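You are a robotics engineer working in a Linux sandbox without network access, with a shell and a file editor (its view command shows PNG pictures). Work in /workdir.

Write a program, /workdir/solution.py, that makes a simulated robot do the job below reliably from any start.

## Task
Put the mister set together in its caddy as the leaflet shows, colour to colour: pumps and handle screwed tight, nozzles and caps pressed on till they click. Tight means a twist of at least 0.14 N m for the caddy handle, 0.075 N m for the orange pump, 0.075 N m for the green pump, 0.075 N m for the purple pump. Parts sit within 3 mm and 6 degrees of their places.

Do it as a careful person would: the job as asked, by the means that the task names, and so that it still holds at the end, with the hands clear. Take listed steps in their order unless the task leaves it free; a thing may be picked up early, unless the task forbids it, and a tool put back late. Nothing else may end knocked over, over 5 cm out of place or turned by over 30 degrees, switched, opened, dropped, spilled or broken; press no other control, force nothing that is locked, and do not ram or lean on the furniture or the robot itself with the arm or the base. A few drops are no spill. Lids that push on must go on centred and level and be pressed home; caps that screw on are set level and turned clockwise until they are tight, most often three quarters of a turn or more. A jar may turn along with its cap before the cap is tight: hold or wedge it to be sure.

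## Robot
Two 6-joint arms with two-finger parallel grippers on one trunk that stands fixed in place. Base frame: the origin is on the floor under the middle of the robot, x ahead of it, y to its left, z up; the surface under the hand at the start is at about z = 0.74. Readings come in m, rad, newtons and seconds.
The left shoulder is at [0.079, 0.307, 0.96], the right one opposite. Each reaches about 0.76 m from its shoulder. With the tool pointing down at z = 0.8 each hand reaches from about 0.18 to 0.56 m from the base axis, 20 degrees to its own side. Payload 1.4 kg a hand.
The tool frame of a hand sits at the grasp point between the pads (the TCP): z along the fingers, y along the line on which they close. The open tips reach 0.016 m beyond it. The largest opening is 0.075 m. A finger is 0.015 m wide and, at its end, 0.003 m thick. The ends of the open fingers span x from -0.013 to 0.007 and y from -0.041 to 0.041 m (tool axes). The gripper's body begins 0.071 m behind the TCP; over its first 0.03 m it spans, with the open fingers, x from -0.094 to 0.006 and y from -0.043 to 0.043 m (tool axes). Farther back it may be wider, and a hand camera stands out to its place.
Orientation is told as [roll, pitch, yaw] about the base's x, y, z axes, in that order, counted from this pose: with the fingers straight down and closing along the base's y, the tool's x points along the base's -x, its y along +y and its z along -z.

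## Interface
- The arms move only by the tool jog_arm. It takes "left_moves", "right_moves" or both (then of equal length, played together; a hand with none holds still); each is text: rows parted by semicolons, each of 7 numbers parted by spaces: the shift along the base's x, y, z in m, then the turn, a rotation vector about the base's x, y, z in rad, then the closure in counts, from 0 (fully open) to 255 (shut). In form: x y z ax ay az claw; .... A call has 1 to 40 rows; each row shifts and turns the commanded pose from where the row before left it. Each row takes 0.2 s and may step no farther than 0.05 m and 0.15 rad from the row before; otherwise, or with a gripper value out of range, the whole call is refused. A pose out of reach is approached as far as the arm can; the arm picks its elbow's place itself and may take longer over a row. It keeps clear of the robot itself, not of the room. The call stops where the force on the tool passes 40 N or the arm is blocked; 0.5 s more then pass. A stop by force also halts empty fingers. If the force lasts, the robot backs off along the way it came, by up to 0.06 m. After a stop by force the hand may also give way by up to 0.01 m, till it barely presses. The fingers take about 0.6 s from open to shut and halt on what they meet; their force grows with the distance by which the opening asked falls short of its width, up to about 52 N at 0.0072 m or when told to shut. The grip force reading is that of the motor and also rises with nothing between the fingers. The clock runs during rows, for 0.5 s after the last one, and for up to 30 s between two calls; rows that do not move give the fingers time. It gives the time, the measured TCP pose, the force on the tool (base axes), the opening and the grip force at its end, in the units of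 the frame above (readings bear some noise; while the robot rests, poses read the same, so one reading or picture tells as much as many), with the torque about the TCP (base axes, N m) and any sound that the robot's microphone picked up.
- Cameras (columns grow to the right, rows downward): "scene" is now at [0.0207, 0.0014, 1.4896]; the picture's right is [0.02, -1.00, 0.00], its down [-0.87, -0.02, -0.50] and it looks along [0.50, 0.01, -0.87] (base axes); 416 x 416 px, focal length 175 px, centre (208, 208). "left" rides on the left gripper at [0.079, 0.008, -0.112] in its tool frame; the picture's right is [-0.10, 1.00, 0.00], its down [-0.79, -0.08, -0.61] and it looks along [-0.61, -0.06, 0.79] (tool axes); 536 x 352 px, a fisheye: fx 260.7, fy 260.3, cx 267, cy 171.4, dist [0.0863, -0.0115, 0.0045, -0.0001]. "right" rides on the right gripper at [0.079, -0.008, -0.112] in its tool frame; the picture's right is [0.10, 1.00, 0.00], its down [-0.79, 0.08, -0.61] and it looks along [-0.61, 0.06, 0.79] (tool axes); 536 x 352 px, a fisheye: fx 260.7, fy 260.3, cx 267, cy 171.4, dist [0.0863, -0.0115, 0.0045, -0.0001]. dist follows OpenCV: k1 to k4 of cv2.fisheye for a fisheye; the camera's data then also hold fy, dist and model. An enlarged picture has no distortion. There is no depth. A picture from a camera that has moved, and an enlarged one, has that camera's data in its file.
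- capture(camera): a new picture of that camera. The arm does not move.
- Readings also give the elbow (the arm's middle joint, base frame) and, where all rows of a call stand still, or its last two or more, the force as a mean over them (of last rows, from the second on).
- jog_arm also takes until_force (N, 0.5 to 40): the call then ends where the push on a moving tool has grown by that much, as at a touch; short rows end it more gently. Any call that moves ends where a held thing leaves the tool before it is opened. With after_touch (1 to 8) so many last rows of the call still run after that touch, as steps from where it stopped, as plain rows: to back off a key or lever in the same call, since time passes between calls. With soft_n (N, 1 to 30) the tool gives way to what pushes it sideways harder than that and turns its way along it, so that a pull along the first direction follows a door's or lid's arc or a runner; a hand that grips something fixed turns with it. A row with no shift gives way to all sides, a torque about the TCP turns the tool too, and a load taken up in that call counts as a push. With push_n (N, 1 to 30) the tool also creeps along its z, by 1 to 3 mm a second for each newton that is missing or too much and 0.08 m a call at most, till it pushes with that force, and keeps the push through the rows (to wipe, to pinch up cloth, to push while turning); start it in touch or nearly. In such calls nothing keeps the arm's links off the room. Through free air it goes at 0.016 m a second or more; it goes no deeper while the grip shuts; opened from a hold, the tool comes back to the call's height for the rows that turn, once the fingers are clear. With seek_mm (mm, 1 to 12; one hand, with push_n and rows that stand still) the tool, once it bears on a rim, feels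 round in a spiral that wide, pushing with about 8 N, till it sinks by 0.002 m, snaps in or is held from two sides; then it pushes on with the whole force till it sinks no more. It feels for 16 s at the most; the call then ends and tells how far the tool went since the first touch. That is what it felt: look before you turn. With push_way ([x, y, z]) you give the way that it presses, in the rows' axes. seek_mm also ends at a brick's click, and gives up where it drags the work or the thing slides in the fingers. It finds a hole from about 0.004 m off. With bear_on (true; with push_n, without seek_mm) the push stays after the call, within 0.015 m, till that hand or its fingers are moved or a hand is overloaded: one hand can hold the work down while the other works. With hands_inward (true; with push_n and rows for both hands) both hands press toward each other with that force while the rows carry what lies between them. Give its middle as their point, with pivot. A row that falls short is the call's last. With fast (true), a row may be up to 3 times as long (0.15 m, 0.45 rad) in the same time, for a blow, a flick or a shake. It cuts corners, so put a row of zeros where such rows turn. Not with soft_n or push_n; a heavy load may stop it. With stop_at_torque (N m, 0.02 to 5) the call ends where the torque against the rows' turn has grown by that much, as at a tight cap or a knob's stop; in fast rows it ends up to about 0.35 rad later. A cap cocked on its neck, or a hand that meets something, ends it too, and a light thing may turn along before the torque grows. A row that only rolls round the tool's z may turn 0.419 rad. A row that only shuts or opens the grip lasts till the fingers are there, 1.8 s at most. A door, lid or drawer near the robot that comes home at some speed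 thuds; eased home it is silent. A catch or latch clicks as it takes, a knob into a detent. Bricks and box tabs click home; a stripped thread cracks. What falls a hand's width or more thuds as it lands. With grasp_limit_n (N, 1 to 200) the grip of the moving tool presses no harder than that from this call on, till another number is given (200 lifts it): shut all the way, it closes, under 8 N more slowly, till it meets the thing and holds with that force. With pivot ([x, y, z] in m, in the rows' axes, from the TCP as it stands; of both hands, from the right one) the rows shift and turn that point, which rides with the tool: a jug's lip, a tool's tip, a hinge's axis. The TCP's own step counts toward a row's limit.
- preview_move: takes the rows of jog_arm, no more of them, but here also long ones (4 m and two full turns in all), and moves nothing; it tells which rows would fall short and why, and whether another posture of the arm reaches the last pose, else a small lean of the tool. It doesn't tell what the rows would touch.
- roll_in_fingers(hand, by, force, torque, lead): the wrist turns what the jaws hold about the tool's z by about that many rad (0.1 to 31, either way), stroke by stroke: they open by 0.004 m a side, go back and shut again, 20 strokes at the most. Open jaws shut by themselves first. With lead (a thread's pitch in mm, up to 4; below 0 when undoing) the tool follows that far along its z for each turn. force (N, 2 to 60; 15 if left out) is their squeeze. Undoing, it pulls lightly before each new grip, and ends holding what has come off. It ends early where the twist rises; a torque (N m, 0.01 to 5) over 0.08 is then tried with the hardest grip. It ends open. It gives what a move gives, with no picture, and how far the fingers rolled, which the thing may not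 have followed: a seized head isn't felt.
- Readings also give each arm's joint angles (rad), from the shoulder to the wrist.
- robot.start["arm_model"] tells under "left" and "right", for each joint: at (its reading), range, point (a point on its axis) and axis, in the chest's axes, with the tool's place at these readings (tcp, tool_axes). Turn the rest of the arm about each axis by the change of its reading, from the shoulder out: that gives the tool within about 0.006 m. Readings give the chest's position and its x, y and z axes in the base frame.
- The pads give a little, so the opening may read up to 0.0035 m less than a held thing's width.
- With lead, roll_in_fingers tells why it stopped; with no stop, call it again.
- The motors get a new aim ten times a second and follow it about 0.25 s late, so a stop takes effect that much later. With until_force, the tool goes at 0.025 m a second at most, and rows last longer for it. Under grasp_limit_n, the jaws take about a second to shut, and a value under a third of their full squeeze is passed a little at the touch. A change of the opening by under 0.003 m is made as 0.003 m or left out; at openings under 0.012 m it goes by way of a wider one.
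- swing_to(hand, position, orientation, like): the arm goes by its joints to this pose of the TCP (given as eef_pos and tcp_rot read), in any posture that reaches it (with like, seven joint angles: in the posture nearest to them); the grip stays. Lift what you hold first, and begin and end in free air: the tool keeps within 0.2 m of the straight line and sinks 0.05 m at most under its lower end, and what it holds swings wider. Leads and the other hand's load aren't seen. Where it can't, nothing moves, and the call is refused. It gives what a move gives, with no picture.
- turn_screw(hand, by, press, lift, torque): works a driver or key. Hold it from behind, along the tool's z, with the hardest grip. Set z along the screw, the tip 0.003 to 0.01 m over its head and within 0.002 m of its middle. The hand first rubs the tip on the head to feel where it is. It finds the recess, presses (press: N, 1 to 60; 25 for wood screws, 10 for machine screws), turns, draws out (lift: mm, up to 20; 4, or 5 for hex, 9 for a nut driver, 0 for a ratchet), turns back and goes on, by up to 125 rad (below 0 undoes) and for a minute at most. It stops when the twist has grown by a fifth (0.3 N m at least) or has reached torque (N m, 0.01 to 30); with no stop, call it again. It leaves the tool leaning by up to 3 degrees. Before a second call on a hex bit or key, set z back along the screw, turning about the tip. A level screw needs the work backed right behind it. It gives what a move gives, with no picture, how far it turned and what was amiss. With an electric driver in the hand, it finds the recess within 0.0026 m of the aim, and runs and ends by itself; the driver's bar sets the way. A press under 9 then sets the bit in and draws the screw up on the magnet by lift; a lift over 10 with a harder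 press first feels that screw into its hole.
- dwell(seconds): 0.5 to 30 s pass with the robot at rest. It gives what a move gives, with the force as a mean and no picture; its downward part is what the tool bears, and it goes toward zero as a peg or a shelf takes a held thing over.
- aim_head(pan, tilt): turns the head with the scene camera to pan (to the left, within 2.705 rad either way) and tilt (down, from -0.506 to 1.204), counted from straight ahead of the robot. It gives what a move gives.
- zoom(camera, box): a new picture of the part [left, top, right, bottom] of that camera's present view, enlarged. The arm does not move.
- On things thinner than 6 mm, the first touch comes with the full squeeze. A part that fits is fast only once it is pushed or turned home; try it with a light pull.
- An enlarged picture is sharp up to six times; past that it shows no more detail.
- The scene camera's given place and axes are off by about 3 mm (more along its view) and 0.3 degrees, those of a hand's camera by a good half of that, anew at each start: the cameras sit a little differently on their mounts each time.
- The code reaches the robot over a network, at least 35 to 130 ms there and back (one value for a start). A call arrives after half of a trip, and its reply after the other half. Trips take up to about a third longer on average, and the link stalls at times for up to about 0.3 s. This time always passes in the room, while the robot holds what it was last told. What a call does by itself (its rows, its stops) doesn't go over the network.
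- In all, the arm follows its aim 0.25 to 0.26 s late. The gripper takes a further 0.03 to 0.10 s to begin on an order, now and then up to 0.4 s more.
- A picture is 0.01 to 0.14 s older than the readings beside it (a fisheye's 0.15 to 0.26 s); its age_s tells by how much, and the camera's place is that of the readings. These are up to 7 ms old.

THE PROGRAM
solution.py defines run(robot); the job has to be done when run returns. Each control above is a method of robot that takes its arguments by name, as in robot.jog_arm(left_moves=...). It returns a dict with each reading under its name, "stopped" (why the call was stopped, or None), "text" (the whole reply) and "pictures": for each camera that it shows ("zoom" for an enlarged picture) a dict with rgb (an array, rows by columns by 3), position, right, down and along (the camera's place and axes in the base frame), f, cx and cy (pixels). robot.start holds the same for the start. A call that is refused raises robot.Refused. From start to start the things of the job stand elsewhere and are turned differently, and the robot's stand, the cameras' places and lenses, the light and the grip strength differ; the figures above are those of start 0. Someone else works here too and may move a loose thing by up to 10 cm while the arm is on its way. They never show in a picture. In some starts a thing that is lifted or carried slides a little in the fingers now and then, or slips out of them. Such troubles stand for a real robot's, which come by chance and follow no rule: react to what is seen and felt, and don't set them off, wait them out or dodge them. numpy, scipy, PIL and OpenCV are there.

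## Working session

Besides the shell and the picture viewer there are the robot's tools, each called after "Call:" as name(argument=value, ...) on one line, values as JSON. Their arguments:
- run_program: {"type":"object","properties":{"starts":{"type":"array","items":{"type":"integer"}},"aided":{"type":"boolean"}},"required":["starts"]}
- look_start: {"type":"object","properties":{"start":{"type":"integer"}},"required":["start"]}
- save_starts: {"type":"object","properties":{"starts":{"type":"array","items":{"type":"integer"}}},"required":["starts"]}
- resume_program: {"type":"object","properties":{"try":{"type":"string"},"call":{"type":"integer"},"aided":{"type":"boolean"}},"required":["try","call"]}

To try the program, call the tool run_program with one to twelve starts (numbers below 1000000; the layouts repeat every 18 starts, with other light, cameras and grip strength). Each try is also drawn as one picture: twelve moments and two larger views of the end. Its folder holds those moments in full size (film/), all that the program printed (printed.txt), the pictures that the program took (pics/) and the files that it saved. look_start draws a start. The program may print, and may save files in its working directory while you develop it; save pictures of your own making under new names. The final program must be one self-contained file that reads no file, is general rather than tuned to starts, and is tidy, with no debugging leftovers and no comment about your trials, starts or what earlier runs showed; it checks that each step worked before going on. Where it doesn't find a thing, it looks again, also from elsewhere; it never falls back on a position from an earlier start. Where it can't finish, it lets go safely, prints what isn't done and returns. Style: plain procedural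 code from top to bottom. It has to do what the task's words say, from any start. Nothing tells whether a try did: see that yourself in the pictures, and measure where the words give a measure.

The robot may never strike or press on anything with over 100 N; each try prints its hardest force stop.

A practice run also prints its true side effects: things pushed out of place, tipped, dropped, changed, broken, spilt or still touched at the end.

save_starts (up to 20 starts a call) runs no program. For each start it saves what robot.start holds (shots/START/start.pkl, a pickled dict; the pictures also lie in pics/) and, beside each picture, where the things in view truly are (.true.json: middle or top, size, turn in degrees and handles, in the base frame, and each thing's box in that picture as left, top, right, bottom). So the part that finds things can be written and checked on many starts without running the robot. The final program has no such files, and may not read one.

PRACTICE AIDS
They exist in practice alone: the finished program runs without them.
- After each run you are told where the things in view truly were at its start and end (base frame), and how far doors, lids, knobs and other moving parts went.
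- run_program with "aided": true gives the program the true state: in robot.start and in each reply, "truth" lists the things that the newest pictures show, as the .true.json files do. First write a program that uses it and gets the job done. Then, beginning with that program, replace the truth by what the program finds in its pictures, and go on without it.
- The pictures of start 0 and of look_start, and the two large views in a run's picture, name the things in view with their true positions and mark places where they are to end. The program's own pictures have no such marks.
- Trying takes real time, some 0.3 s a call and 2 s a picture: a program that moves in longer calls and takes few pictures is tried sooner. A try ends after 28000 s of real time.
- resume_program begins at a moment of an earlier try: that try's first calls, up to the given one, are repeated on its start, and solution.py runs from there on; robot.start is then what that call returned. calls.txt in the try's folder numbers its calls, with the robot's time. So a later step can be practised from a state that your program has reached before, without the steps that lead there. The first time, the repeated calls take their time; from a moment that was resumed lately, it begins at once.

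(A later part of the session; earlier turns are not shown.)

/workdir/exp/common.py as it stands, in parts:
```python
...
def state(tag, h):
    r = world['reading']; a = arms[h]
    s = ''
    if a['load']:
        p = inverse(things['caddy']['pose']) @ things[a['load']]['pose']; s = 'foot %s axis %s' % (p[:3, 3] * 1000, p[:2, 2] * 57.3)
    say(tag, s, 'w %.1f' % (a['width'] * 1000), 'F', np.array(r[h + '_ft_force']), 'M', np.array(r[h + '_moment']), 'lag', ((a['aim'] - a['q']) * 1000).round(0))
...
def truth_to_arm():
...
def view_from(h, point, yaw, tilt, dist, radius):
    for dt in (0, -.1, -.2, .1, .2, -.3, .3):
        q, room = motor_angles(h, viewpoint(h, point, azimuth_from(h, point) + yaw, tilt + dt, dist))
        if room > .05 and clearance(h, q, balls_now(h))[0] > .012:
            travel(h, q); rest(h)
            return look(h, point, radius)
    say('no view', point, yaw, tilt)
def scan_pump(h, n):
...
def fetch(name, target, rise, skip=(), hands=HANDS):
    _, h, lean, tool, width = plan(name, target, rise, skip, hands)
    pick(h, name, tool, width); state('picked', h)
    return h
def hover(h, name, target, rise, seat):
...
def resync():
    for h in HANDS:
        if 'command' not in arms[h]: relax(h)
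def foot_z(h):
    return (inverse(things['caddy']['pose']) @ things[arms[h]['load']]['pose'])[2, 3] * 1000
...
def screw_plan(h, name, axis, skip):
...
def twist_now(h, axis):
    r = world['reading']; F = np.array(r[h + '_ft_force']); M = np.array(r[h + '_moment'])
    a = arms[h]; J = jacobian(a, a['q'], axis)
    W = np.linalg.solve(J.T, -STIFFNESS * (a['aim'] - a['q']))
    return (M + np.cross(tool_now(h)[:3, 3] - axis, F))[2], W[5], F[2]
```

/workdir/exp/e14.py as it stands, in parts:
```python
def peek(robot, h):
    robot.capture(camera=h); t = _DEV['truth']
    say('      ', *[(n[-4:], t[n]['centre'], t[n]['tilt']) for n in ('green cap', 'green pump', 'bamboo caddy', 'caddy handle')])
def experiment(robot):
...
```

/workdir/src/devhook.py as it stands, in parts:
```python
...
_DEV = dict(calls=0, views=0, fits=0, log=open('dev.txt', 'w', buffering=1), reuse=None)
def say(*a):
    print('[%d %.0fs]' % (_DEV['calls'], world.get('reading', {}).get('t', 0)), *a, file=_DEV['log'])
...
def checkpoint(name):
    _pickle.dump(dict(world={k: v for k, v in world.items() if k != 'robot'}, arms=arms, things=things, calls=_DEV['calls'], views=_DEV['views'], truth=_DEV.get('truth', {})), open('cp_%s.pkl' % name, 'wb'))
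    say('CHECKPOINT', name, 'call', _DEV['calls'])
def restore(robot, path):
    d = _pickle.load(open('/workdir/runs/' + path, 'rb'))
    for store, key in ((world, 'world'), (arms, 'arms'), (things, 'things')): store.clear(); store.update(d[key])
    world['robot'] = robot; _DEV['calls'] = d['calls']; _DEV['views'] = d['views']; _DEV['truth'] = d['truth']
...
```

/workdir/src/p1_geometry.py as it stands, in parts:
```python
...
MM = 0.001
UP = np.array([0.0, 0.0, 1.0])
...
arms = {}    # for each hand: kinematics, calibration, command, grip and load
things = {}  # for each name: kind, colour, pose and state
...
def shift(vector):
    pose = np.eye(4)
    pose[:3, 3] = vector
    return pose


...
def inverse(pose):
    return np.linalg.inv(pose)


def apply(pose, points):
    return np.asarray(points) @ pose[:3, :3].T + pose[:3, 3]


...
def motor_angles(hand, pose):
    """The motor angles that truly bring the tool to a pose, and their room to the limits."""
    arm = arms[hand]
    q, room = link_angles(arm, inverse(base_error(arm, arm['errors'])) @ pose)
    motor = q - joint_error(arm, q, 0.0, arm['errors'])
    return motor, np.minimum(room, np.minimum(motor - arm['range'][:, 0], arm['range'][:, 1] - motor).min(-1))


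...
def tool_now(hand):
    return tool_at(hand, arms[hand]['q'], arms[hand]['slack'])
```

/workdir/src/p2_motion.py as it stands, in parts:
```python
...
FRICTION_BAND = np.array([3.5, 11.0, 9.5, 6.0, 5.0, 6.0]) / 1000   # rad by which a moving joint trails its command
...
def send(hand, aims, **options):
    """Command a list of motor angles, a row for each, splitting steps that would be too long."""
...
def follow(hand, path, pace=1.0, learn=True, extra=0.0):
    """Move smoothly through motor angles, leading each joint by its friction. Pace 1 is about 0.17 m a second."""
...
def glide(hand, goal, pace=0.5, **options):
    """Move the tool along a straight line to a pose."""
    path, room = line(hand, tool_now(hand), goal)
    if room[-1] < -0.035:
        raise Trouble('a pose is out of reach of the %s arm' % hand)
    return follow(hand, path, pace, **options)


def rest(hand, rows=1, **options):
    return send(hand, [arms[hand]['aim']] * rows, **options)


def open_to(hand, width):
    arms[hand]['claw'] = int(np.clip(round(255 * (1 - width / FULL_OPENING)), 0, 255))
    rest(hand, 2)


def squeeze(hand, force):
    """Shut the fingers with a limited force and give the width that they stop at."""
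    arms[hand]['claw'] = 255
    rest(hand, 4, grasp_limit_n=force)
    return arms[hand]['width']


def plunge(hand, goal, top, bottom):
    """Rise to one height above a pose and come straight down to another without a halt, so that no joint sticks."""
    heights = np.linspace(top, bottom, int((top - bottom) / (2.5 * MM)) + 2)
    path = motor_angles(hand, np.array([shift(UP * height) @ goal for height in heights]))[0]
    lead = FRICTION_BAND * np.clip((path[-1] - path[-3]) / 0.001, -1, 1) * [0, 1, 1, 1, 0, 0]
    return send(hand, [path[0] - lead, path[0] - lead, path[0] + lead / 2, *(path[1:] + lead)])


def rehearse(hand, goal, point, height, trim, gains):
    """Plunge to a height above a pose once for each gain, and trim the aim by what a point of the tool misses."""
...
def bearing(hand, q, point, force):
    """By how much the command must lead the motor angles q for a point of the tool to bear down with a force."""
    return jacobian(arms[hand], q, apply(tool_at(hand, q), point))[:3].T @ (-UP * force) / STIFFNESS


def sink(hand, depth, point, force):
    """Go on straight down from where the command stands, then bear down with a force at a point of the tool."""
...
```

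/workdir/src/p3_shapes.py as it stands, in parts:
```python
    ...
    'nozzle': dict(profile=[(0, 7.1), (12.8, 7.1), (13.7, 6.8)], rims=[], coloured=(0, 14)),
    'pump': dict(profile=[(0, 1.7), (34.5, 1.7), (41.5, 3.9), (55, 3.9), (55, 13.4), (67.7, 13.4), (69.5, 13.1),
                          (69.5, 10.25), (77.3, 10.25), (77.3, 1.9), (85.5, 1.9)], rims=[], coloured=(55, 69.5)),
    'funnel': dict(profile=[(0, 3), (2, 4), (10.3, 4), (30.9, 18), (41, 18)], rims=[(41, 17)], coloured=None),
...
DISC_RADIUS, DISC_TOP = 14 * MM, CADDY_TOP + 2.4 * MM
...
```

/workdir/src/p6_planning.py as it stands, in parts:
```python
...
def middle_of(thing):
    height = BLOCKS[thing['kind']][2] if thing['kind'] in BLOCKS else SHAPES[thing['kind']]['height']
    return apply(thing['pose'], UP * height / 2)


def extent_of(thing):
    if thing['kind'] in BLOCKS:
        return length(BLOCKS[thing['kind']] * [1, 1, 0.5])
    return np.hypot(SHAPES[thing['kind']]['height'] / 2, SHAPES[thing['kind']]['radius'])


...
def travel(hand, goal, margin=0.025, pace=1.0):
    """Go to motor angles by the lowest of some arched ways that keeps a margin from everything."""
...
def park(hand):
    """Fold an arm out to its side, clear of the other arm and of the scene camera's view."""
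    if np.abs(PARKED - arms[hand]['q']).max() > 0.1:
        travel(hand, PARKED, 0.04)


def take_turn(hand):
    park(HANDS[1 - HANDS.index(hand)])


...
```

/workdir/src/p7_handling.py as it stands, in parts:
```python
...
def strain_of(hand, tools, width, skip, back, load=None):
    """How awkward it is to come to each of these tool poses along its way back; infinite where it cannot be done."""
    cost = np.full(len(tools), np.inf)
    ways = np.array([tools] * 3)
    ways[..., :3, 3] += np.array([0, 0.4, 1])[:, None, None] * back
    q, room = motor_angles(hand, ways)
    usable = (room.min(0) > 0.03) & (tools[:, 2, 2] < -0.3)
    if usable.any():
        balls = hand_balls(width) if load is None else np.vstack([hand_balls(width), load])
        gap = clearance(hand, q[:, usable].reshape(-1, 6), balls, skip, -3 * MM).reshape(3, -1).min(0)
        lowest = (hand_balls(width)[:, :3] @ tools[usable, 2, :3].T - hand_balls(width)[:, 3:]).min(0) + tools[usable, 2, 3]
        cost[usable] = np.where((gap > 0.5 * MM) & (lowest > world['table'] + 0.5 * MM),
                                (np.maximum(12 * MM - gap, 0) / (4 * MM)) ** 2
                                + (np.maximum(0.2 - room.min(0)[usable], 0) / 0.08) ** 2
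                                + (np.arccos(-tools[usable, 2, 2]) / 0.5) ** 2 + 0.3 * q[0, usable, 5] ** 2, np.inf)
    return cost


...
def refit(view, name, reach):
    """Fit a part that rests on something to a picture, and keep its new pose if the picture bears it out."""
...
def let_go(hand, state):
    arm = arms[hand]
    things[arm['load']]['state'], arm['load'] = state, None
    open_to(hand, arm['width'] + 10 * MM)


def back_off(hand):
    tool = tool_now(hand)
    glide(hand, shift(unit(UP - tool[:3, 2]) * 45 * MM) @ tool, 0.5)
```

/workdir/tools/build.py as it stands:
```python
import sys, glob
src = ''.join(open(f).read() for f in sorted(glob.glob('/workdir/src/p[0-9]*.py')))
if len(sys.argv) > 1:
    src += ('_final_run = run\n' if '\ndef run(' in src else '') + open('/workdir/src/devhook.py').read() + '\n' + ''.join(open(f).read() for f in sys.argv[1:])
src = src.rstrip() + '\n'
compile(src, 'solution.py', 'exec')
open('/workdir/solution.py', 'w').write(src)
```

```bash
cd /workdir; cut -c1-200 runs/025_start0/dev.txt | sed "s/'centre'//; s/np.float64//g"
```

```text
[347 628s] [-0.79 -0.84  0.01] [ 0.64  1.02  0.51  1.3   1.57 -0.15] [ 0.64  0.95  0.71  1.14  1.57 -0.15]
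[348 628s]        (' cap', [0.526, -0.046, 0.855], 10) ('pump', [0.527, -0.045, 0.81], 0) ('addy', [0.485, -0.008, 0.76], 0) ('ndle', [0.482, -0.007, 0.861], 1)
[349 629s]    miss [-2.4   0.06 -2.24] trim [ 3. -1.  5.]
[350 629s]        (' cap', [0.526, -0.046, 0.855], 10) ('pump', [0.527, -0.045, 0.81], 0) ('addy', [0.485, -0.008, 0.76], 0) ('ndle', [0.485, -0.009, 0.857], 1)
[351 632s]    miss [ 1.24 -2.96  3.09] trim [ 3. -1.  5.]
[352 632s]        (' cap', [0.526, -0.046, 0.855], 10) ('pump', [0.527, -0.045, 0.81], 0) ('addy', [0.485, -0.008, 0.76], 0) ('ndle', [0.491, -0.013, 0.867], 1)
[353 636s]    miss [-3.25  1.07 -4.07] trim [2.   1.37 2.53]
[354 636s]        (' cap', [0.526, -0.046, 0.855], 10) ('pump', [0.527, -0.045, 0.81], 0) ('addy', [0.485, -0.008, 0.76], 0) ('ndle', [0.484, -0.008, 0.856], 1)
[355 639s]    miss [-0.92  2.29 -3.11] trim [3.63 0.83 4.56]
[356 639s]        (' cap', [0.526, -0.046, 0.855], 10) ('pump', [0.527, -0.045, 0.81], 0) ('addy', [0.485, -0.008, 0.76], 0) ('ndle', [0.486, -0.006, 0.856], 1)
[357 642s] plunged (2, 0) foot [ 3.11  0.14 40.21] axis [ 0.41 -0.38] w 26.7 F [ 3.8 -2.8  1.8] M [0.05 0.11 0.01] lag [ -2. -11.   0.  -6.  -1.  -3.]
[358 642s]        (' cap', [0.525, -0.046, 0.856], 10) ('pump', [0.527, -0.045, 0.81], 0) ('addy', [0.485, -0.008, 0.76], 0) ('ndle', [0.489, -0.009, 0.853], 1)
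[359 644s]    sunk foot [ 1.01  2.06 39.21] axis [ 0.67 -0.65] w 26.7 F [-3.5  3.1 -0.5] M [-0.04 -0.01 -0.01] lag [-3. 15. -6.  8. -4. -3.]
[360 644s]        (' cap', [0.525, -0.046, 0.856], 11) ('pump', [0.527, -0.045, 0.81], 0) ('addy', [0.485, -0.008, 0.76], 0) ('ndle', [0.487, -0.007, 0.853], 1)
[361 648s] plunged (0, 2) foot [ 0.42  2.08 39.94] axis [ 0.61 -0.45] w 26.7 F [ 2.8 -2.7  2.4] M [ 0.03  0.03 -0.01] lag [ -3. -21.  18. -18.   0.  -4.]
[362 648s]        (' cap', [0.525, -0.046, 0.856], 11) ('pump', [0.527, -0.045, 0.81], 0) ('addy', [0.485, -0.008, 0.76], 0) ('ndle', [0.487, -0.006, 0.853], 1)
[363 649s]    sunk foot [-0.53  3.23 39.23] axis [ 0.63 -0.57] w 26.7 F [-5.2  3.5 -1.4] M [-0.06 -0.07 -0.01] lag [-5.  9.  5.  4. -3. -2.]
[364 649s]        (' cap', [0.525, -0.046, 0.856], 11) ('pump', [0.527, -0.045, 0.81], 0) ('addy', [0.485, -0.008, 0.76], 0) ('ndle', [0.486, -0.006, 0.853], 1)
[365 652s] plunged (-2, 0) foot [-0.18  2.43 40.34] axis [ 0.71 -0.55] w 26.7 F [ 3.7 -3.1  1.6] M [0.01 0.04 0.01] lag [  0. -31.  39. -31.   1.   1.]
[366 652s]        (' cap', [0.525, -0.046, 0.856], 11) ('pump', [0.527, -0.045, 0.81], 0) ('addy', [0.485, -0.008, 0.76], 0) ('ndle', [0.486, -0.006, 0.853], 1)
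[367 654s]    sunk foot [-1.1   2.73 39.15] axis [ 0.7  -0.45] w 26.7 F [-3.7  3.6 -0.4] M [ 0.   -0.04 -0.03] lag [1. 8. 8. 3. 2. 2.]
[368 654s]        (' cap', [0.525, -0.046, 0.855], 12) ('pump', [0.527, -0.045, 0.81], 0) ('addy', [0.485, -0.008, 0.76], 0) ('ndle', [0.485, -0.006, 0.853], 1)
[369 658s] plunged (0, -2) foot [ 2.82 -0.39 40.46] axis [ 0.42 -0.32] w 26.7 F [ 4.  -2.4  1.9] M [ 0.02  0.04 -0.03] lag [ -1. -18.  13. -12.   1.   1.]
[370 658s]        (' cap', [0.525, -0.046, 0.855], 12) ('pump', [0.527, -0.045, 0.81], 0) ('addy', [0.485, -0.008, 0.76], 0) ('ndle', [0.489, -0.009, 0.853], 0)
[371 659s]    sunk foot [-0.39  1.28 38.07] axis [ 0.92 -0.48] w 26.7 F [-0.2  1.   0.3] M [ 0.01 -0.01  0.  ] lag [ 1. 13. -6.  9.  4.  1.]
[372 659s]        (' cap', [0.525, -0.046, 0.855], 12) ('pump', [0.527, -0.045, 0.81], 0) ('addy', [0.485, -0.008, 0.76], 0) ('ndle', [0.486, -0.008, 0.852], 1)
[373 659s] END cpu 0
[373 659s] CHECKPOINT end call 373
```

```bash
cd /workdir
python3 - <<'E'
s=open('src/p7_handling.py').read()
s=s.replace("""                                + (np.arccos(-tools[usable, 2, 2]) / 0.5) ** 2""","""                                + (np.maximum(1.25 - q[0, usable, 2], 0) / 0.2) ** 2
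                                + (np.arccos(-tools[usable, 2, 2]) / 0.6) ** 2""")
open('src/p7_handling.py','w').write(s)
s=open('src/p3_shapes.py').read()
s=s.replace("""[(0, 1.7), (34.5, 1.7), (41.5, 3.9), (55, 3.9), (55, 13.4), (67.7, 13.4), (69.5, 13.1),
                          (69.5, 10.25), (77.3, 10.25), (77.3, 1.9), (85.5, 1.9)], rims=[], coloured=(55, 69.5))""","""[(0, 1.7), (36, 1.7), (43, 3.9), (56.5, 3.9), (56.5, 13.4), (69.2, 13.4), (71, 13.1),
                          (71, 10.25), (78.8, 10.25), (78.8, 1.9), (87, 1.9)], rims=[], coloured=(56.5, 71))""")
open('src/p3_shapes.py','w').write(s)
E
cat > exp/e14.py <<'E'
def peek(robot, h):
    robot.capture(camera=h); t = _DEV['truth']
    say('      ', *[(n[-4:], t[n]['centre'], t[n]['tilt'], t[n]['yaw']) for n in ('bamboo caddy', 'caddy handle')])
def experiment(robot):
    restore(robot, '020_start0/cp_screwed.pkl')
    back_off('right')
    name = 'handle'; target = things['caddy']['pose'] @ shift(UP * DISC_TOP)
    h = fetch(name, target, .02); a = arms[h]
    goal = hover(h, name, target, .02, 'caddy'); foot = a['hold'][:3, 3]
    say(a['q'])
    trim = rehearse(h, goal, foot, .020, np.zeros(3), (0, .8, .5, .4))
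    for off in ((0, 0), (1, 0), (0, 1), (-1, 0), (0, -1), (1, 1), (-1, -1), (1, -1), (-1, 1)):
        plunge(h, shift(trim + np.r_[off, 0] * MM) @ goal, .034, .006); state('plunged %s' % (off,), h); peek(robot, h)
        if foot_z(h) < 37.5: break
    sink(h, 0, foot, 4); state('   sunk', h); peek(robot, h)
    checkpoint('handle_on')
    axis = apply(things[name]['pose'], UP * .131); point = apply(inverse(tool_now(h)), axis)
    glide(h, tool_now(h), .2); let_go(h, 'set'); peek(robot, h)
    things[name]['pose'] = shift(UP * (foot_z0 := things[name]['pose'][2, 3] - target[2, 3])) @ target
    back_off(h); rest(h); peek(robot, h)
    _, lean, y0, y1, tools = screw_plan(h, name, things[name]['pose'], [])
    axis = apply(things[name]['pose'], UP * .131); point = apply(inverse(tools[0]), axis)
    travel(h, motor_angles(h, shift(UP * .04) @ tools[0])[0]); glide(h, tools[0], .3)
    for k in range(16):
        path = motor_angles(h, tools)[0]
        squeeze(h, 40)
        pressed = np.array([q + bearing(h, q, point, 8) for q in path])
        send(h, np.linspace(a['aim'], pressed[0], 3)[1:])
        try:
            send(h, pressed + np.clip(np.gradient(pressed, axis=0) / .003, -1, 1) * FRICTION_BAND, stop_at_torque=.15)
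        except Stopped as e:
            say(e); peek(robot, h); checkpoint('tight'); break
        drop = (apply(tool_now(h), point) - axis)
        say(' twist %.0f' % (twist_now(h, axis)[0] * 1000), 'at', drop * 1000); peek(robot, h)
        tools = shift(UP * drop[2] * .5) @ tools; axis = axis + UP * drop[2] * .5
        follow(h, [path[-1]], .3, learn=False)
        open_to(h, .040)
        follow(h, motor_angles(h, tools)[0][::-1], .8, learn=False)
    robot.aim_head(pan=2.6, tilt=-.4)
E
python3 tools/build.py exp/common.py exp/e14.py
```

```text
(no output)
```

Call:
resume_program(try="020_start0", call=265, aided=true)

```text
start 0: the program ran to its end; ended at 832 s after 149 calls; force stops 0; side effects: mister purple is still touched; refill funnel is still touched; picture: runs/026_start0/film.png
truly, at the start (base frame, m): bamboo caddy middle [0.485, -0.008, 0.76], turned -175.0 degrees; orange bottle middle [0.542, 0.135, 0.782], turned 167.0 degrees; green bottle middle [0.446, 0.251, 0.782], turned 158.0 degrees; purple bottle middle [0.431, 0.403, 0.782], turned -9.0 degrees; refill funnel middle [0.461, -0.332, 0.813], turned -158.0 degrees; caddy handle middle [0.313, 0.251, 0.812], turned -164.0 degrees; orange pump middle [0.52, -0.453, 0.753], turned -14.0 degrees; orange nozzle middle [0.391, -0.151, 0.747], turned -151.0 degrees; orange cap middle [0.365, 0.131, 0.754], turned -11.0 degrees; green pump middle [0.373, -0.296, 0.752], turned -130.0 degrees; green nozzle middle [0.346, 0.044, 0.747], turned 33.0 degrees; green cap middle [0.353, 0.189, 0.754], turned -174.0 degrees; purple pump middle [0.563, -0.38, 0.753], turned -179.0 degrees; purple nozzle middle [0.534, -0.159, 0.747], turned 21.0 degrees; purple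 cap middle [0.288, 0.333, 0.754], turned 92.0 degrees; soap box middle [0.415, 0.485, 0.748], turned -84.0 degrees
truly, at the end (base frame, m): bamboo caddy middle [0.509, -0.011, 0.76], turned -169.0 degrees; orange bottle middle [0.54, 0.035, 0.791], turned 141.0 degrees; green bottle middle [0.554, -0.043, 0.791], turned -23.0 degrees; purple bottle middle [0.482, -0.06, 0.793], turned -94.0 degrees; refill funnel middle [0.462, 0.019, 0.772], turned 172.0 degrees; caddy handle middle [0.557, 0.002, 0.774], turned -116.0 degrees; orange pump middle [0.52, -0.453, 0.753], turned -14.0 degrees; orange nozzle middle [0.391, -0.151, 0.747], turned -151.0 degrees; green pump middle [0.554, -0.043, 0.81], turned -142.0 degrees; green nozzle middle [0.346, 0.044, 0.747], turned 33.0 degrees; purple pump middle [0.563, -0.38, 0.753], turned -179.0 degrees; purple nozzle middle [0.534, -0.159, 0.747], turned 21.0 degrees; pump holder middle [0.451, -0.307, 0.775], turned -68.0 degrees; mister leaflet middle [0.778, -0.145, 0.873], turned -92.0 degrees
truly, parts that move: pink mailer right front ear turns from 90 (shut) to 0 (open) degrees: -0 at the start, -0 to -0 on the way, -0 at the end; pink mailer right inner wall turns from 90 (shut) to 0 (open) degrees: 0 at the start, 0 to 0 on the way, 0 at the end
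```

```bash
cd /workdir; cut -c1-200 runs/026_start0/dev.txt | sed "s/'centre'//; s/np.float64//g"
```

```text
[266 518s] plan handle ((1.5762084777803644), 'left', (0.5235987755982988))
[271 530s]   fit v42 left ['handle'] share 0.95 n 151 d [ 2.24  0.54 -0.18] [-0.09  0.03  0.  ] sd [0.38 0.11 0.37]
[277 538s]   fit v43 left ['handle'] share 0.97 n 143 d [-0.84 -0.07 -0.02] [-0.41  0.27  0.24] sd [0.41 0.11 0.53]
[277 538s] picked foot [-150.37  273.76   38.79] axis [ 0.68 -0.47] w 26.7 F [ 0.1  0.1 -2.8] M [-0.02 -0.02  0.01] lag [  4. -11. -11.  -2.   5.   3.]
[281 545s]   fit v44 left ['handle'] share 0.99 n 103 d [ 0.27  0.09 -0.28] [ 0.02 -0.17 -0.01] sd [0.53 0.15 0.69]
[281 545s]   fit v44 left ['caddy'] share 1.00 n 96 d [0.35 0.35 0.54] [-0.02 -0.02  0.01] sd [0.17 0.16 0.34]
[281 545s] [0.65 0.69 1.14 0.81 1.64 0.05]
[282 548s]    miss [-2.93  1.14 -0.39] trim [0. 0. 0.]
[283 551s]    miss [-2.64  1.56  0.04] trim [0. 0. 0.]
[284 554s]    miss [-1.38  0.57 -1.47] trim [ 2.12 -1.25 -0.03]
[285 556s]    miss [-0.41 -0.05 -0.03] trim [ 2.8  -1.53  0.7 ]
[286 560s] plunged (0, 0) foot [ 4.75 -3.63 40.78] axis [-0.35  0.24] w 26.7 F [1.5 0.2 4.6] M [0.09 0.16 0.  ] lag [ -1.  12.  25. -16.  -3.  -1.]
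[287 560s]        ('addy', [0.485, -0.008, 0.76], 0, -175.0) ('ndle', [0.486, -0.009, 0.853], 3, 177.0)
[288 564s] plunged (1, 0) foot [ 6.88 -5.2  40.91] axis [-0.62  0.43] w 26.7 F [ 2.1 -1.2  4.6] M [0.08 0.1  0.01] lag [-2. 13. 22. -8. -4. -3.]
[289 564s]        ('addy', [0.485, -0.008, 0.76], 0, -175.0) ('ndle', [0.485, -0.009, 0.854], 6, 177.0)
[290 568s] plunged (0, 1) foot [-1.52  1.54 30.55] axis [ 0.68 -0.55] w 26.7 F [ 1.  -0.2  0.6] M [ 0.04  0.02 -0.01] lag [ -2.   6.   3. -10.  -1.  -3.]
[291 568s]        ('addy', [0.485, -0.008, 0.76], 0, -175.0) ('ndle', [0.477, -0.004, 0.843], 7, 177.0)
[292 569s]    sunk foot [-2.59  2.36 28.84] axis [ 0.9  -0.73] w 26.7 F [ 0.4 -0.1  4.7] M [0.06 0.02 0.03] lag [-2. 28. 19. 16. -4. -2.]
[293 569s]        ('addy', [0.485, -0.008, 0.76], 0, -175.0) ('ndle', [0.477, -0.003, 0.842], 8, 177.0)
[293 569s] CHECKPOINT handle_on call 293
[296 571s]        ('addy', [0.485, -0.008, 0.76], 0, -175.0) ('ndle', [0.481, -0.004, 0.842], 11, 180.0)
[299 574s]        ('addy', [0.486, -0.008, 0.76], 0, -175.0) ('ndle', [0.539, -0.025, 0.774], 95, -129.0)
[299 574s] screw plan left 6.739923927671626 [ 40.    11.99 -84.01]
[304 586s]  twist 106 at [-18.17  17.65 -41.56]
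[305 586s]        ('addy', [0.486, -0.008, 0.76], 0, -175.0) ('ndle', [0.539, -0.025, 0.774], 95, -129.0)
[311 601s]  twist 106 at [-19.32  18.59 -40.99]
[312 601s]        ('addy', [0.486, -0.008, 0.76], 0, -175.0) ('ndle', [0.539, -0.025, 0.774], 95, -129.0)
[318 616s]  twist 73 at [-21.57  19.   -39.87]
[319 616s]        ('addy', [0.486, -0.008, 0.76], 0, -175.0) ('ndle', [0.539, -0.025, 0.774], 95, -129.0)
[325 633s]  twist 111 at [-22.05  19.36 -39.98]
[326 633s]        ('addy', [0.486, -0.008, 0.76], 0, -175.0) ('ndle', [0.539, -0.025, 0.774], 95, -129.0)
[332 650s]  twist 88 at [-19.73  16.84 -35.61]
[333 650s]        ('addy', [0.486, -0.007, 0.76], 0, -176.0) ('ndle', [0.539, -0.024, 0.774], 95, -130.0)
[339 665s]  twist 73 at [-18.07   7.67 -24.98]
[340 665s]        ('addy', [0.486, -0.007, 0.76], 0, -176.0) ('ndle', [0.557, 0.001, 0.773], 107, -98.0)
[346 680s]  twist 55 at [-15.68   0.92 -13.06]
[347 680s]        ('addy', [0.486, -0.007, 0.76], 0, -176.0) ('ndle', [0.536, 0.001, 0.774], 95, -122.0)
[353 696s]  twist 63 at [-7.91 -1.17 -7.12]
[354 696s]        ('addy', [0.495, -0.012, 0.76], 0, -172.0) ('ndle', [0.543, 0.0, 0.774], 95, -119.0)
[360 711s]  twist 35 at [-6.58 -6.36 -3.36]
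[361 711s]        ('addy', [0.505, -0.012, 0.76], 0, -171.0) ('ndle', [0.552, 0.001, 0.774], 95, -118.0)
[367 727s]  twist 108 at [-6.83 -7.16 -1.96]
[368 727s]        ('addy', [0.506, -0.012, 0.76], 0, -171.0) ('ndle', [0.554, 0.0, 0.774], 95, -118.0)
[374 742s]  twist 114 at [-6.45 -8.14 -0.87]
[375 742s]        ('addy', [0.506, -0.012, 0.76], 0, -171.0) ('ndle', [0.554, 0.001, 0.774], 95, -117.0)
[381 758s]  twist 120 at [-6.23 -8.85 -0.27]
[382 758s]        ('addy', [0.509, -0.011, 0.76], 0, -170.0) ('ndle', [0.556, 0.001, 0.774], 95, -117.0)
[388 773s]  twist 32 at [-5.98 -8.86 -0.51]
[389 773s]        ('addy', [0.51, -0.011, 0.76], 0, -170.0) ('ndle', [0.558, 0.001, 0.774], 95, -117.0)
[395 789s]  twist 110 at [ -7.39 -10.31  -0.34]
[396 789s]        ('addy', [0.51, -0.012, 0.76], 0, -170.0) ('ndle', [0.557, 0.001, 0.774], 95, -117.0)
[402 805s]  twist 92 at [ -7.64 -10.13   0.25]
[403 805s]        ('addy', [0.51, -0.011, 0.76], 0, -170.0) ('ndle', [0.557, 0.002, 0.774], 95, -116.0)
[409 822s]  twist 86 at [-5.47 -9.04  0.01]
[410 822s]        ('addy', [0.509, -0.011, 0.76], 0, -169.0) ('ndle', [0.557, 0.002, 0.774], 95, -116.0)
[414 829s] END cpu 3
[414 829s] CHECKPOINT end call 414
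```

```bash
cd /workdir
cat > exp/e15.py <<'E'
def experiment(robot):
    restore(robot, '011_start0/cp_cal.pkl'); truth_to_arm(); resync()
    h = 'left'; take_turn(h); open_to(h, .075); L = {}
    for name in ('green nozzle', 'orange cap', 'green bottle', 'handle', 'funnel', 'green pump'):
        if name == 'funnel': h = 'right'; take_turn(h); open_to(h, .075)
        if name == 'green pump': scan_pump(h, name)
        mid = middle_of(things[name]); ext = extent_of(things[name])
        for k, (yaw, tilt, dist) in enumerate(((0, .2, .2), (1.5, .3, .19), (1.4, -.25, .18), (.7, .5, .19), (-.7, -.2, .19), (-1.5, .3, .19), (-1.4, -.3, .25), (0, .6, .26))):
            v = view_from(h, mid, yaw, tilt, dist + ext, ext + (.012 if k == 0 else .006))
            if v is not None:
                refit(v, name, .008 if k == 0 else .003); L.setdefault(name, []).append(v['n'])
    _pickle.dump(L, open('L.pkl', 'wb'))
    park(h); robot.aim_head(pan=2.6, tilt=-.4)
E
python3 tools/build.py exp/common.py exp/e15.py
```

```text
(no output)
```

Call:
resume_program(try="011_start0", call=54)

```text
start 0: the program ran to its end; ended at 330 s after 155 calls; force stops 0; side effects: none; picture: runs/027_start0/film.png
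truly, at the start (base frame, m): bamboo caddy middle [0.485, -0.008, 0.76], turned -175.0 degrees; orange bottle middle [0.542, 0.135, 0.782], turned 167.0 degrees; green bottle middle [0.446, 0.251, 0.782], turned 158.0 degrees; purple bottle middle [0.431, 0.403, 0.782], turned -9.0 degrees; refill funnel middle [0.461, -0.332, 0.813], turned -158.0 degrees; caddy handle middle [0.313, 0.251, 0.812], turned -164.0 degrees; orange pump middle [0.52, -0.453, 0.753], turned -14.0 degrees; orange nozzle middle [0.391, -0.151, 0.747], turned -151.0 degrees; orange cap middle [0.365, 0.131, 0.754], turned -11.0 degrees; green pump middle [0.373, -0.296, 0.752], turned -130.0 degrees; green nozzle middle [0.346, 0.044, 0.747], turned 33.0 degrees; green cap middle [0.353, 0.189, 0.754], turned -174.0 degrees; purple pump middle [0.563, -0.38, 0.753], turned -179.0 degrees; purple nozzle middle [0.534, -0.159, 0.747], turned 21.0 degrees; purple cap middle [0.288, 0.333, 0.754], turned 92.0 degrees; soap box middle [0.415, 0.485, 0.748], turned -84.0 degrees
truly, at the end (base frame, m): bamboo caddy middle [0.485, -0.008, 0.76], turned -175.0 degrees; orange bottle middle [0.542, 0.135, 0.782], turned 167.0 degrees; green bottle middle [0.446, 0.251, 0.782], turned 158.0 degrees; refill funnel middle [0.461, -0.332, 0.813], turned -158.0 degrees; orange pump middle [0.52, -0.453, 0.753], turned -14.0 degrees; orange nozzle middle [0.391, -0.151, 0.747], turned -151.0 degrees; orange cap middle [0.365, 0.131, 0.754], turned -11.0 degrees; green pump middle [0.373, -0.296, 0.752], turned -130.0 degrees; green nozzle middle [0.346, 0.044, 0.747], turned 33.0 degrees; green cap middle [0.353, 0.189, 0.754], turned -174.0 degrees; purple pump middle [0.563, -0.38, 0.753],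 turned -179.0 degrees; purple nozzle middle [0.534, -0.159, 0.747], turned 21.0 degrees
```

```bash
cd /workdir; cut -c1-130 runs/027_start0/dev.txt | sed "s/'centre'//; s/np.float64//g" | awk '{$1="";$2="";print}' | cut -c1-75
```

```text
  fit v17 left ['nozzle'] share 0.88 n 106 d [-1.18 2.08 1.18] [ 0.08 -0.02
  fit v18 left ['nozzle'] share 0.95 n 111 d [ 1.59 -0.33 -0.42] [ 0.06 -0.
  fit v19 left ['nozzle'] share 0.97 n 117 d [-0.27 -1.09 -0.26] [ 0.02 -0.
  fit v20 left ['nozzle'] share 0.84 n 110 d [ 1.31 -1.12 -1.26] [ 0.04 -0.
  fit v21 left ['nozzle'] share 0.96 n 111 d [-1.39 1.56 1.64] [0.07 0.02 0
  fit v22 left ['nozzle'] share 0.88 n 113 d [2.07 0.52 0.22] [-0.01 -0.16 
  fit v23 left ['nozzle'] share 0.91 n 85 d [ 0.96 1.18 -0.35] [ 0.13 -0.06
  fit v24 left ['nozzle'] share 0.88 n 83 d [-0.09 -0.53 -0.61] [0.02 0.01 
  fit v25 left ['cap'] share 0.94 n 169 d [ 0.17 1.47 -0.5 ] [-0.1 -0.13 0.
  fit v26 left ['cap'] share 0.97 n 206 d [0.48 0.25 0.34] [-0.11 -0.11 -0.
  fit v27 left ['cap'] share 0.62 n 202 d [ 0.82 -0.75 -1.23] [-0.05 0.29 -
  fit v28 left ['cap'] share 0.96 n 206 d [-0.96 1.07 1.63] [ 0.15 -0.04 -0
  fit v29 left ['cap'] share 0.75 n 199 d [ 0.82 -1.93 -0.52] [-0.02 -0.25 
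  fit v30 left ['cap'] share 0.94 n 208 d [-0.58 2.14 0.28] [ 0.16 -0.06 -0
  fit v31 left ['cap'] share 1.00 n 159 d [ 1.75 -0.48 1.54] [-0.01 0. -0. 
  fit v32 left ['cap'] share 0.96 n 158 d [-1.28 0.63 -1.1 ] [0.04 0.02 0. 
  fit v33 left ['bottle'] share 0.96 n 195 d [-0.76 0.64 0.65] [-0.04 0.04 
  fit v34 left ['bottle'] share 0.94 n 209 d [ 0.34 -0.81 -0.46] [ 0.05 -0.
  fit v35 left ['bottle'] share 0.91 n 220 d [-0.09 -1.15 0.18] [0.01 0.11 
  fit v36 left ['bottle'] share 0.94 n 217 d [-0.3 1.03 -0.26] [ 0.16 -0.04
  fit v37 left ['bottle'] share 0.96 n 218 d [ 0.58 -1.98 1.07] [-0.11 -0.2
  fit v38 left ['bottle'] share 0.96 n 210 d [ 2.02 0.54 -0.91] [-0.12 -0.1
  fit v39 left ['bottle'] share 0.86 n 229 d [0.31 1.32 0.3 ] [ 0.11 -0.19 
  fit v40 left ['bottle'] share 0.89 n 193 d [-1.4 -1.61 0.79] [-0.2 -0.01 
  fit v41 left ['handle'] share 0.90 n 155 d [ 2.06 1.6 -0.33] [ 0.07 -0.1 
  fit v42 left ['handle'] share 1.00 n 172 d [ 0.29 -2. -0.07] [-0.16 -0.06
  fit v43 left ['handle'] share 0.92 n 62 d [ 1.15 -2.09 -0.46] [-0.34 -0.2
  fit v44 left ['handle'] share 0.96 n 175 d [ 4.51 -1.13 0.12] [ 0.09 -0.0
  fit v45 left ['handle'] share 1.00 n 72 d [-4.5 0.63 0.01] [ 0.27 -0.04 0
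  fit v46 left ['handle'] share 0.98 n 173 d [ 2.55 -2.1 -0.16] [-0.17 -0.3
  fit v47 left ['handle'] share 1.00 n 78 d [ 1.16 2.85 -0.27] [ 0.28 -0.17
  fit v48 left ['handle'] share 0.96 n 180 d [ 3.57 2.22 -0. ] [-0.08 -0.19
  fit v49 right ['funnel'] share 0.91 n 231 d [-1.64 0.41 -0.06] [-0.04 0.0
  fit v50 right ['funnel'] share 0.98 n 302 d [ 0.42 0.25 -0.14] [0.02 0.07
  fit v51 right ['funnel'] share 0.97 n 269 d [-1.17 0.81 0.46] [ 0.02 -0.0
  fit v52 right ['funnel'] share 0.97 n 278 d [ 1.13 -0.85 -0.16] [-0.03 -0
  fit v53 right ['funnel'] share 0.99 n 269 d [ 0.15 1.42 -0.25] [ 0.09 -0.
  fit v54 right ['funnel'] share 0.99 n 306 d [ 0.94 -0.7 0.1 ] [-0.01 0.01
  fit v55 right ['funnel'] share 0.98 n 267 d [-0.35 0.8 -0.21] [ 0.06 0. -
  fit v56 right ['funnel'] share 0.98 n 258 d [ 0.92 -0.52 0.28] [-0.08 -0.
  fit v57 right ['pump'] share 0.87 n 149 d [0.12 0.12 0.45] [-0. -0.07 -0.
  fit v58 right ['pump'] share 0.87 n 176 d [-0.07 0.68 0.46] [-0. 0.63 0.1
  fit v59 right ['pump'] share 0.82 n 233 d [-2.5 0.52 1.04] [ 0. 4.59 -2.3
  fit v60 right ['pump'] share 0.65 n 224 d [ 1.42 -1.11 0.02] [-0. 0.33 1.
  fit v61 right ['pump'] share 0.83 n 212 d [ 0.6 2.85 -0.36] [ 0. -3.7 1.9
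  fit v62 right ['pump'] share 0.64 n 206 d [ 1.19 -2.62 -0.03] [-0. -0.49 
  fit v63 right ['pump'] share 0.86 n 190 d [-0.18 -2.38 -0.17] [-0. -0.5 -
  fit v64 right ['pump'] share 0.59 n 210 d [-0.05 1.77 -0.17] [0. 0. 1.01]
  fit v65 right ['pump'] share 0.79 n 188 d [0.56 1.53 0.53] [0. 0.37 1.74]
  END cpu 11
  CHECKPOINT end call 209
```

```bash
cd /workdir && ls && wc -l src/*.py exp/*.py tools/*.py
```

```text
exp
pics
runs
shots
solution.py
src
start0
tmp
tools
   72 src/dev.py
   58 src/devhook.py
   41 src/kin.py
  217 src/p1_geometry.py
  154 src/p2_motion.py
  101 src/p3_shapes.py
  166 src/p4_vision.py
   94 src/p5_calibration.py
  148 src/p6_planning.py
  126 src/p7_handling.py
   33 src/vis.py
  103 exp/common.py
   13 exp/e1.py
   30 exp/e10.py
   25 exp/e11.py
   30 exp/e12.py
   41 exp/e13.py
   39 exp/e14.py
   13 exp/e15.py
   17 exp/e2.py
   18 exp/e3.py
   22 exp/e4.py
   18 exp/e5.py
   20 exp/e6.py
   34 exp/e7.py
   24 exp/e8.py
   32 exp/e9.py
    7 tools/build.py
   14 tools/lay.py
    8 tools/lib.py
   15 tools/mont.py
 1733 total
```

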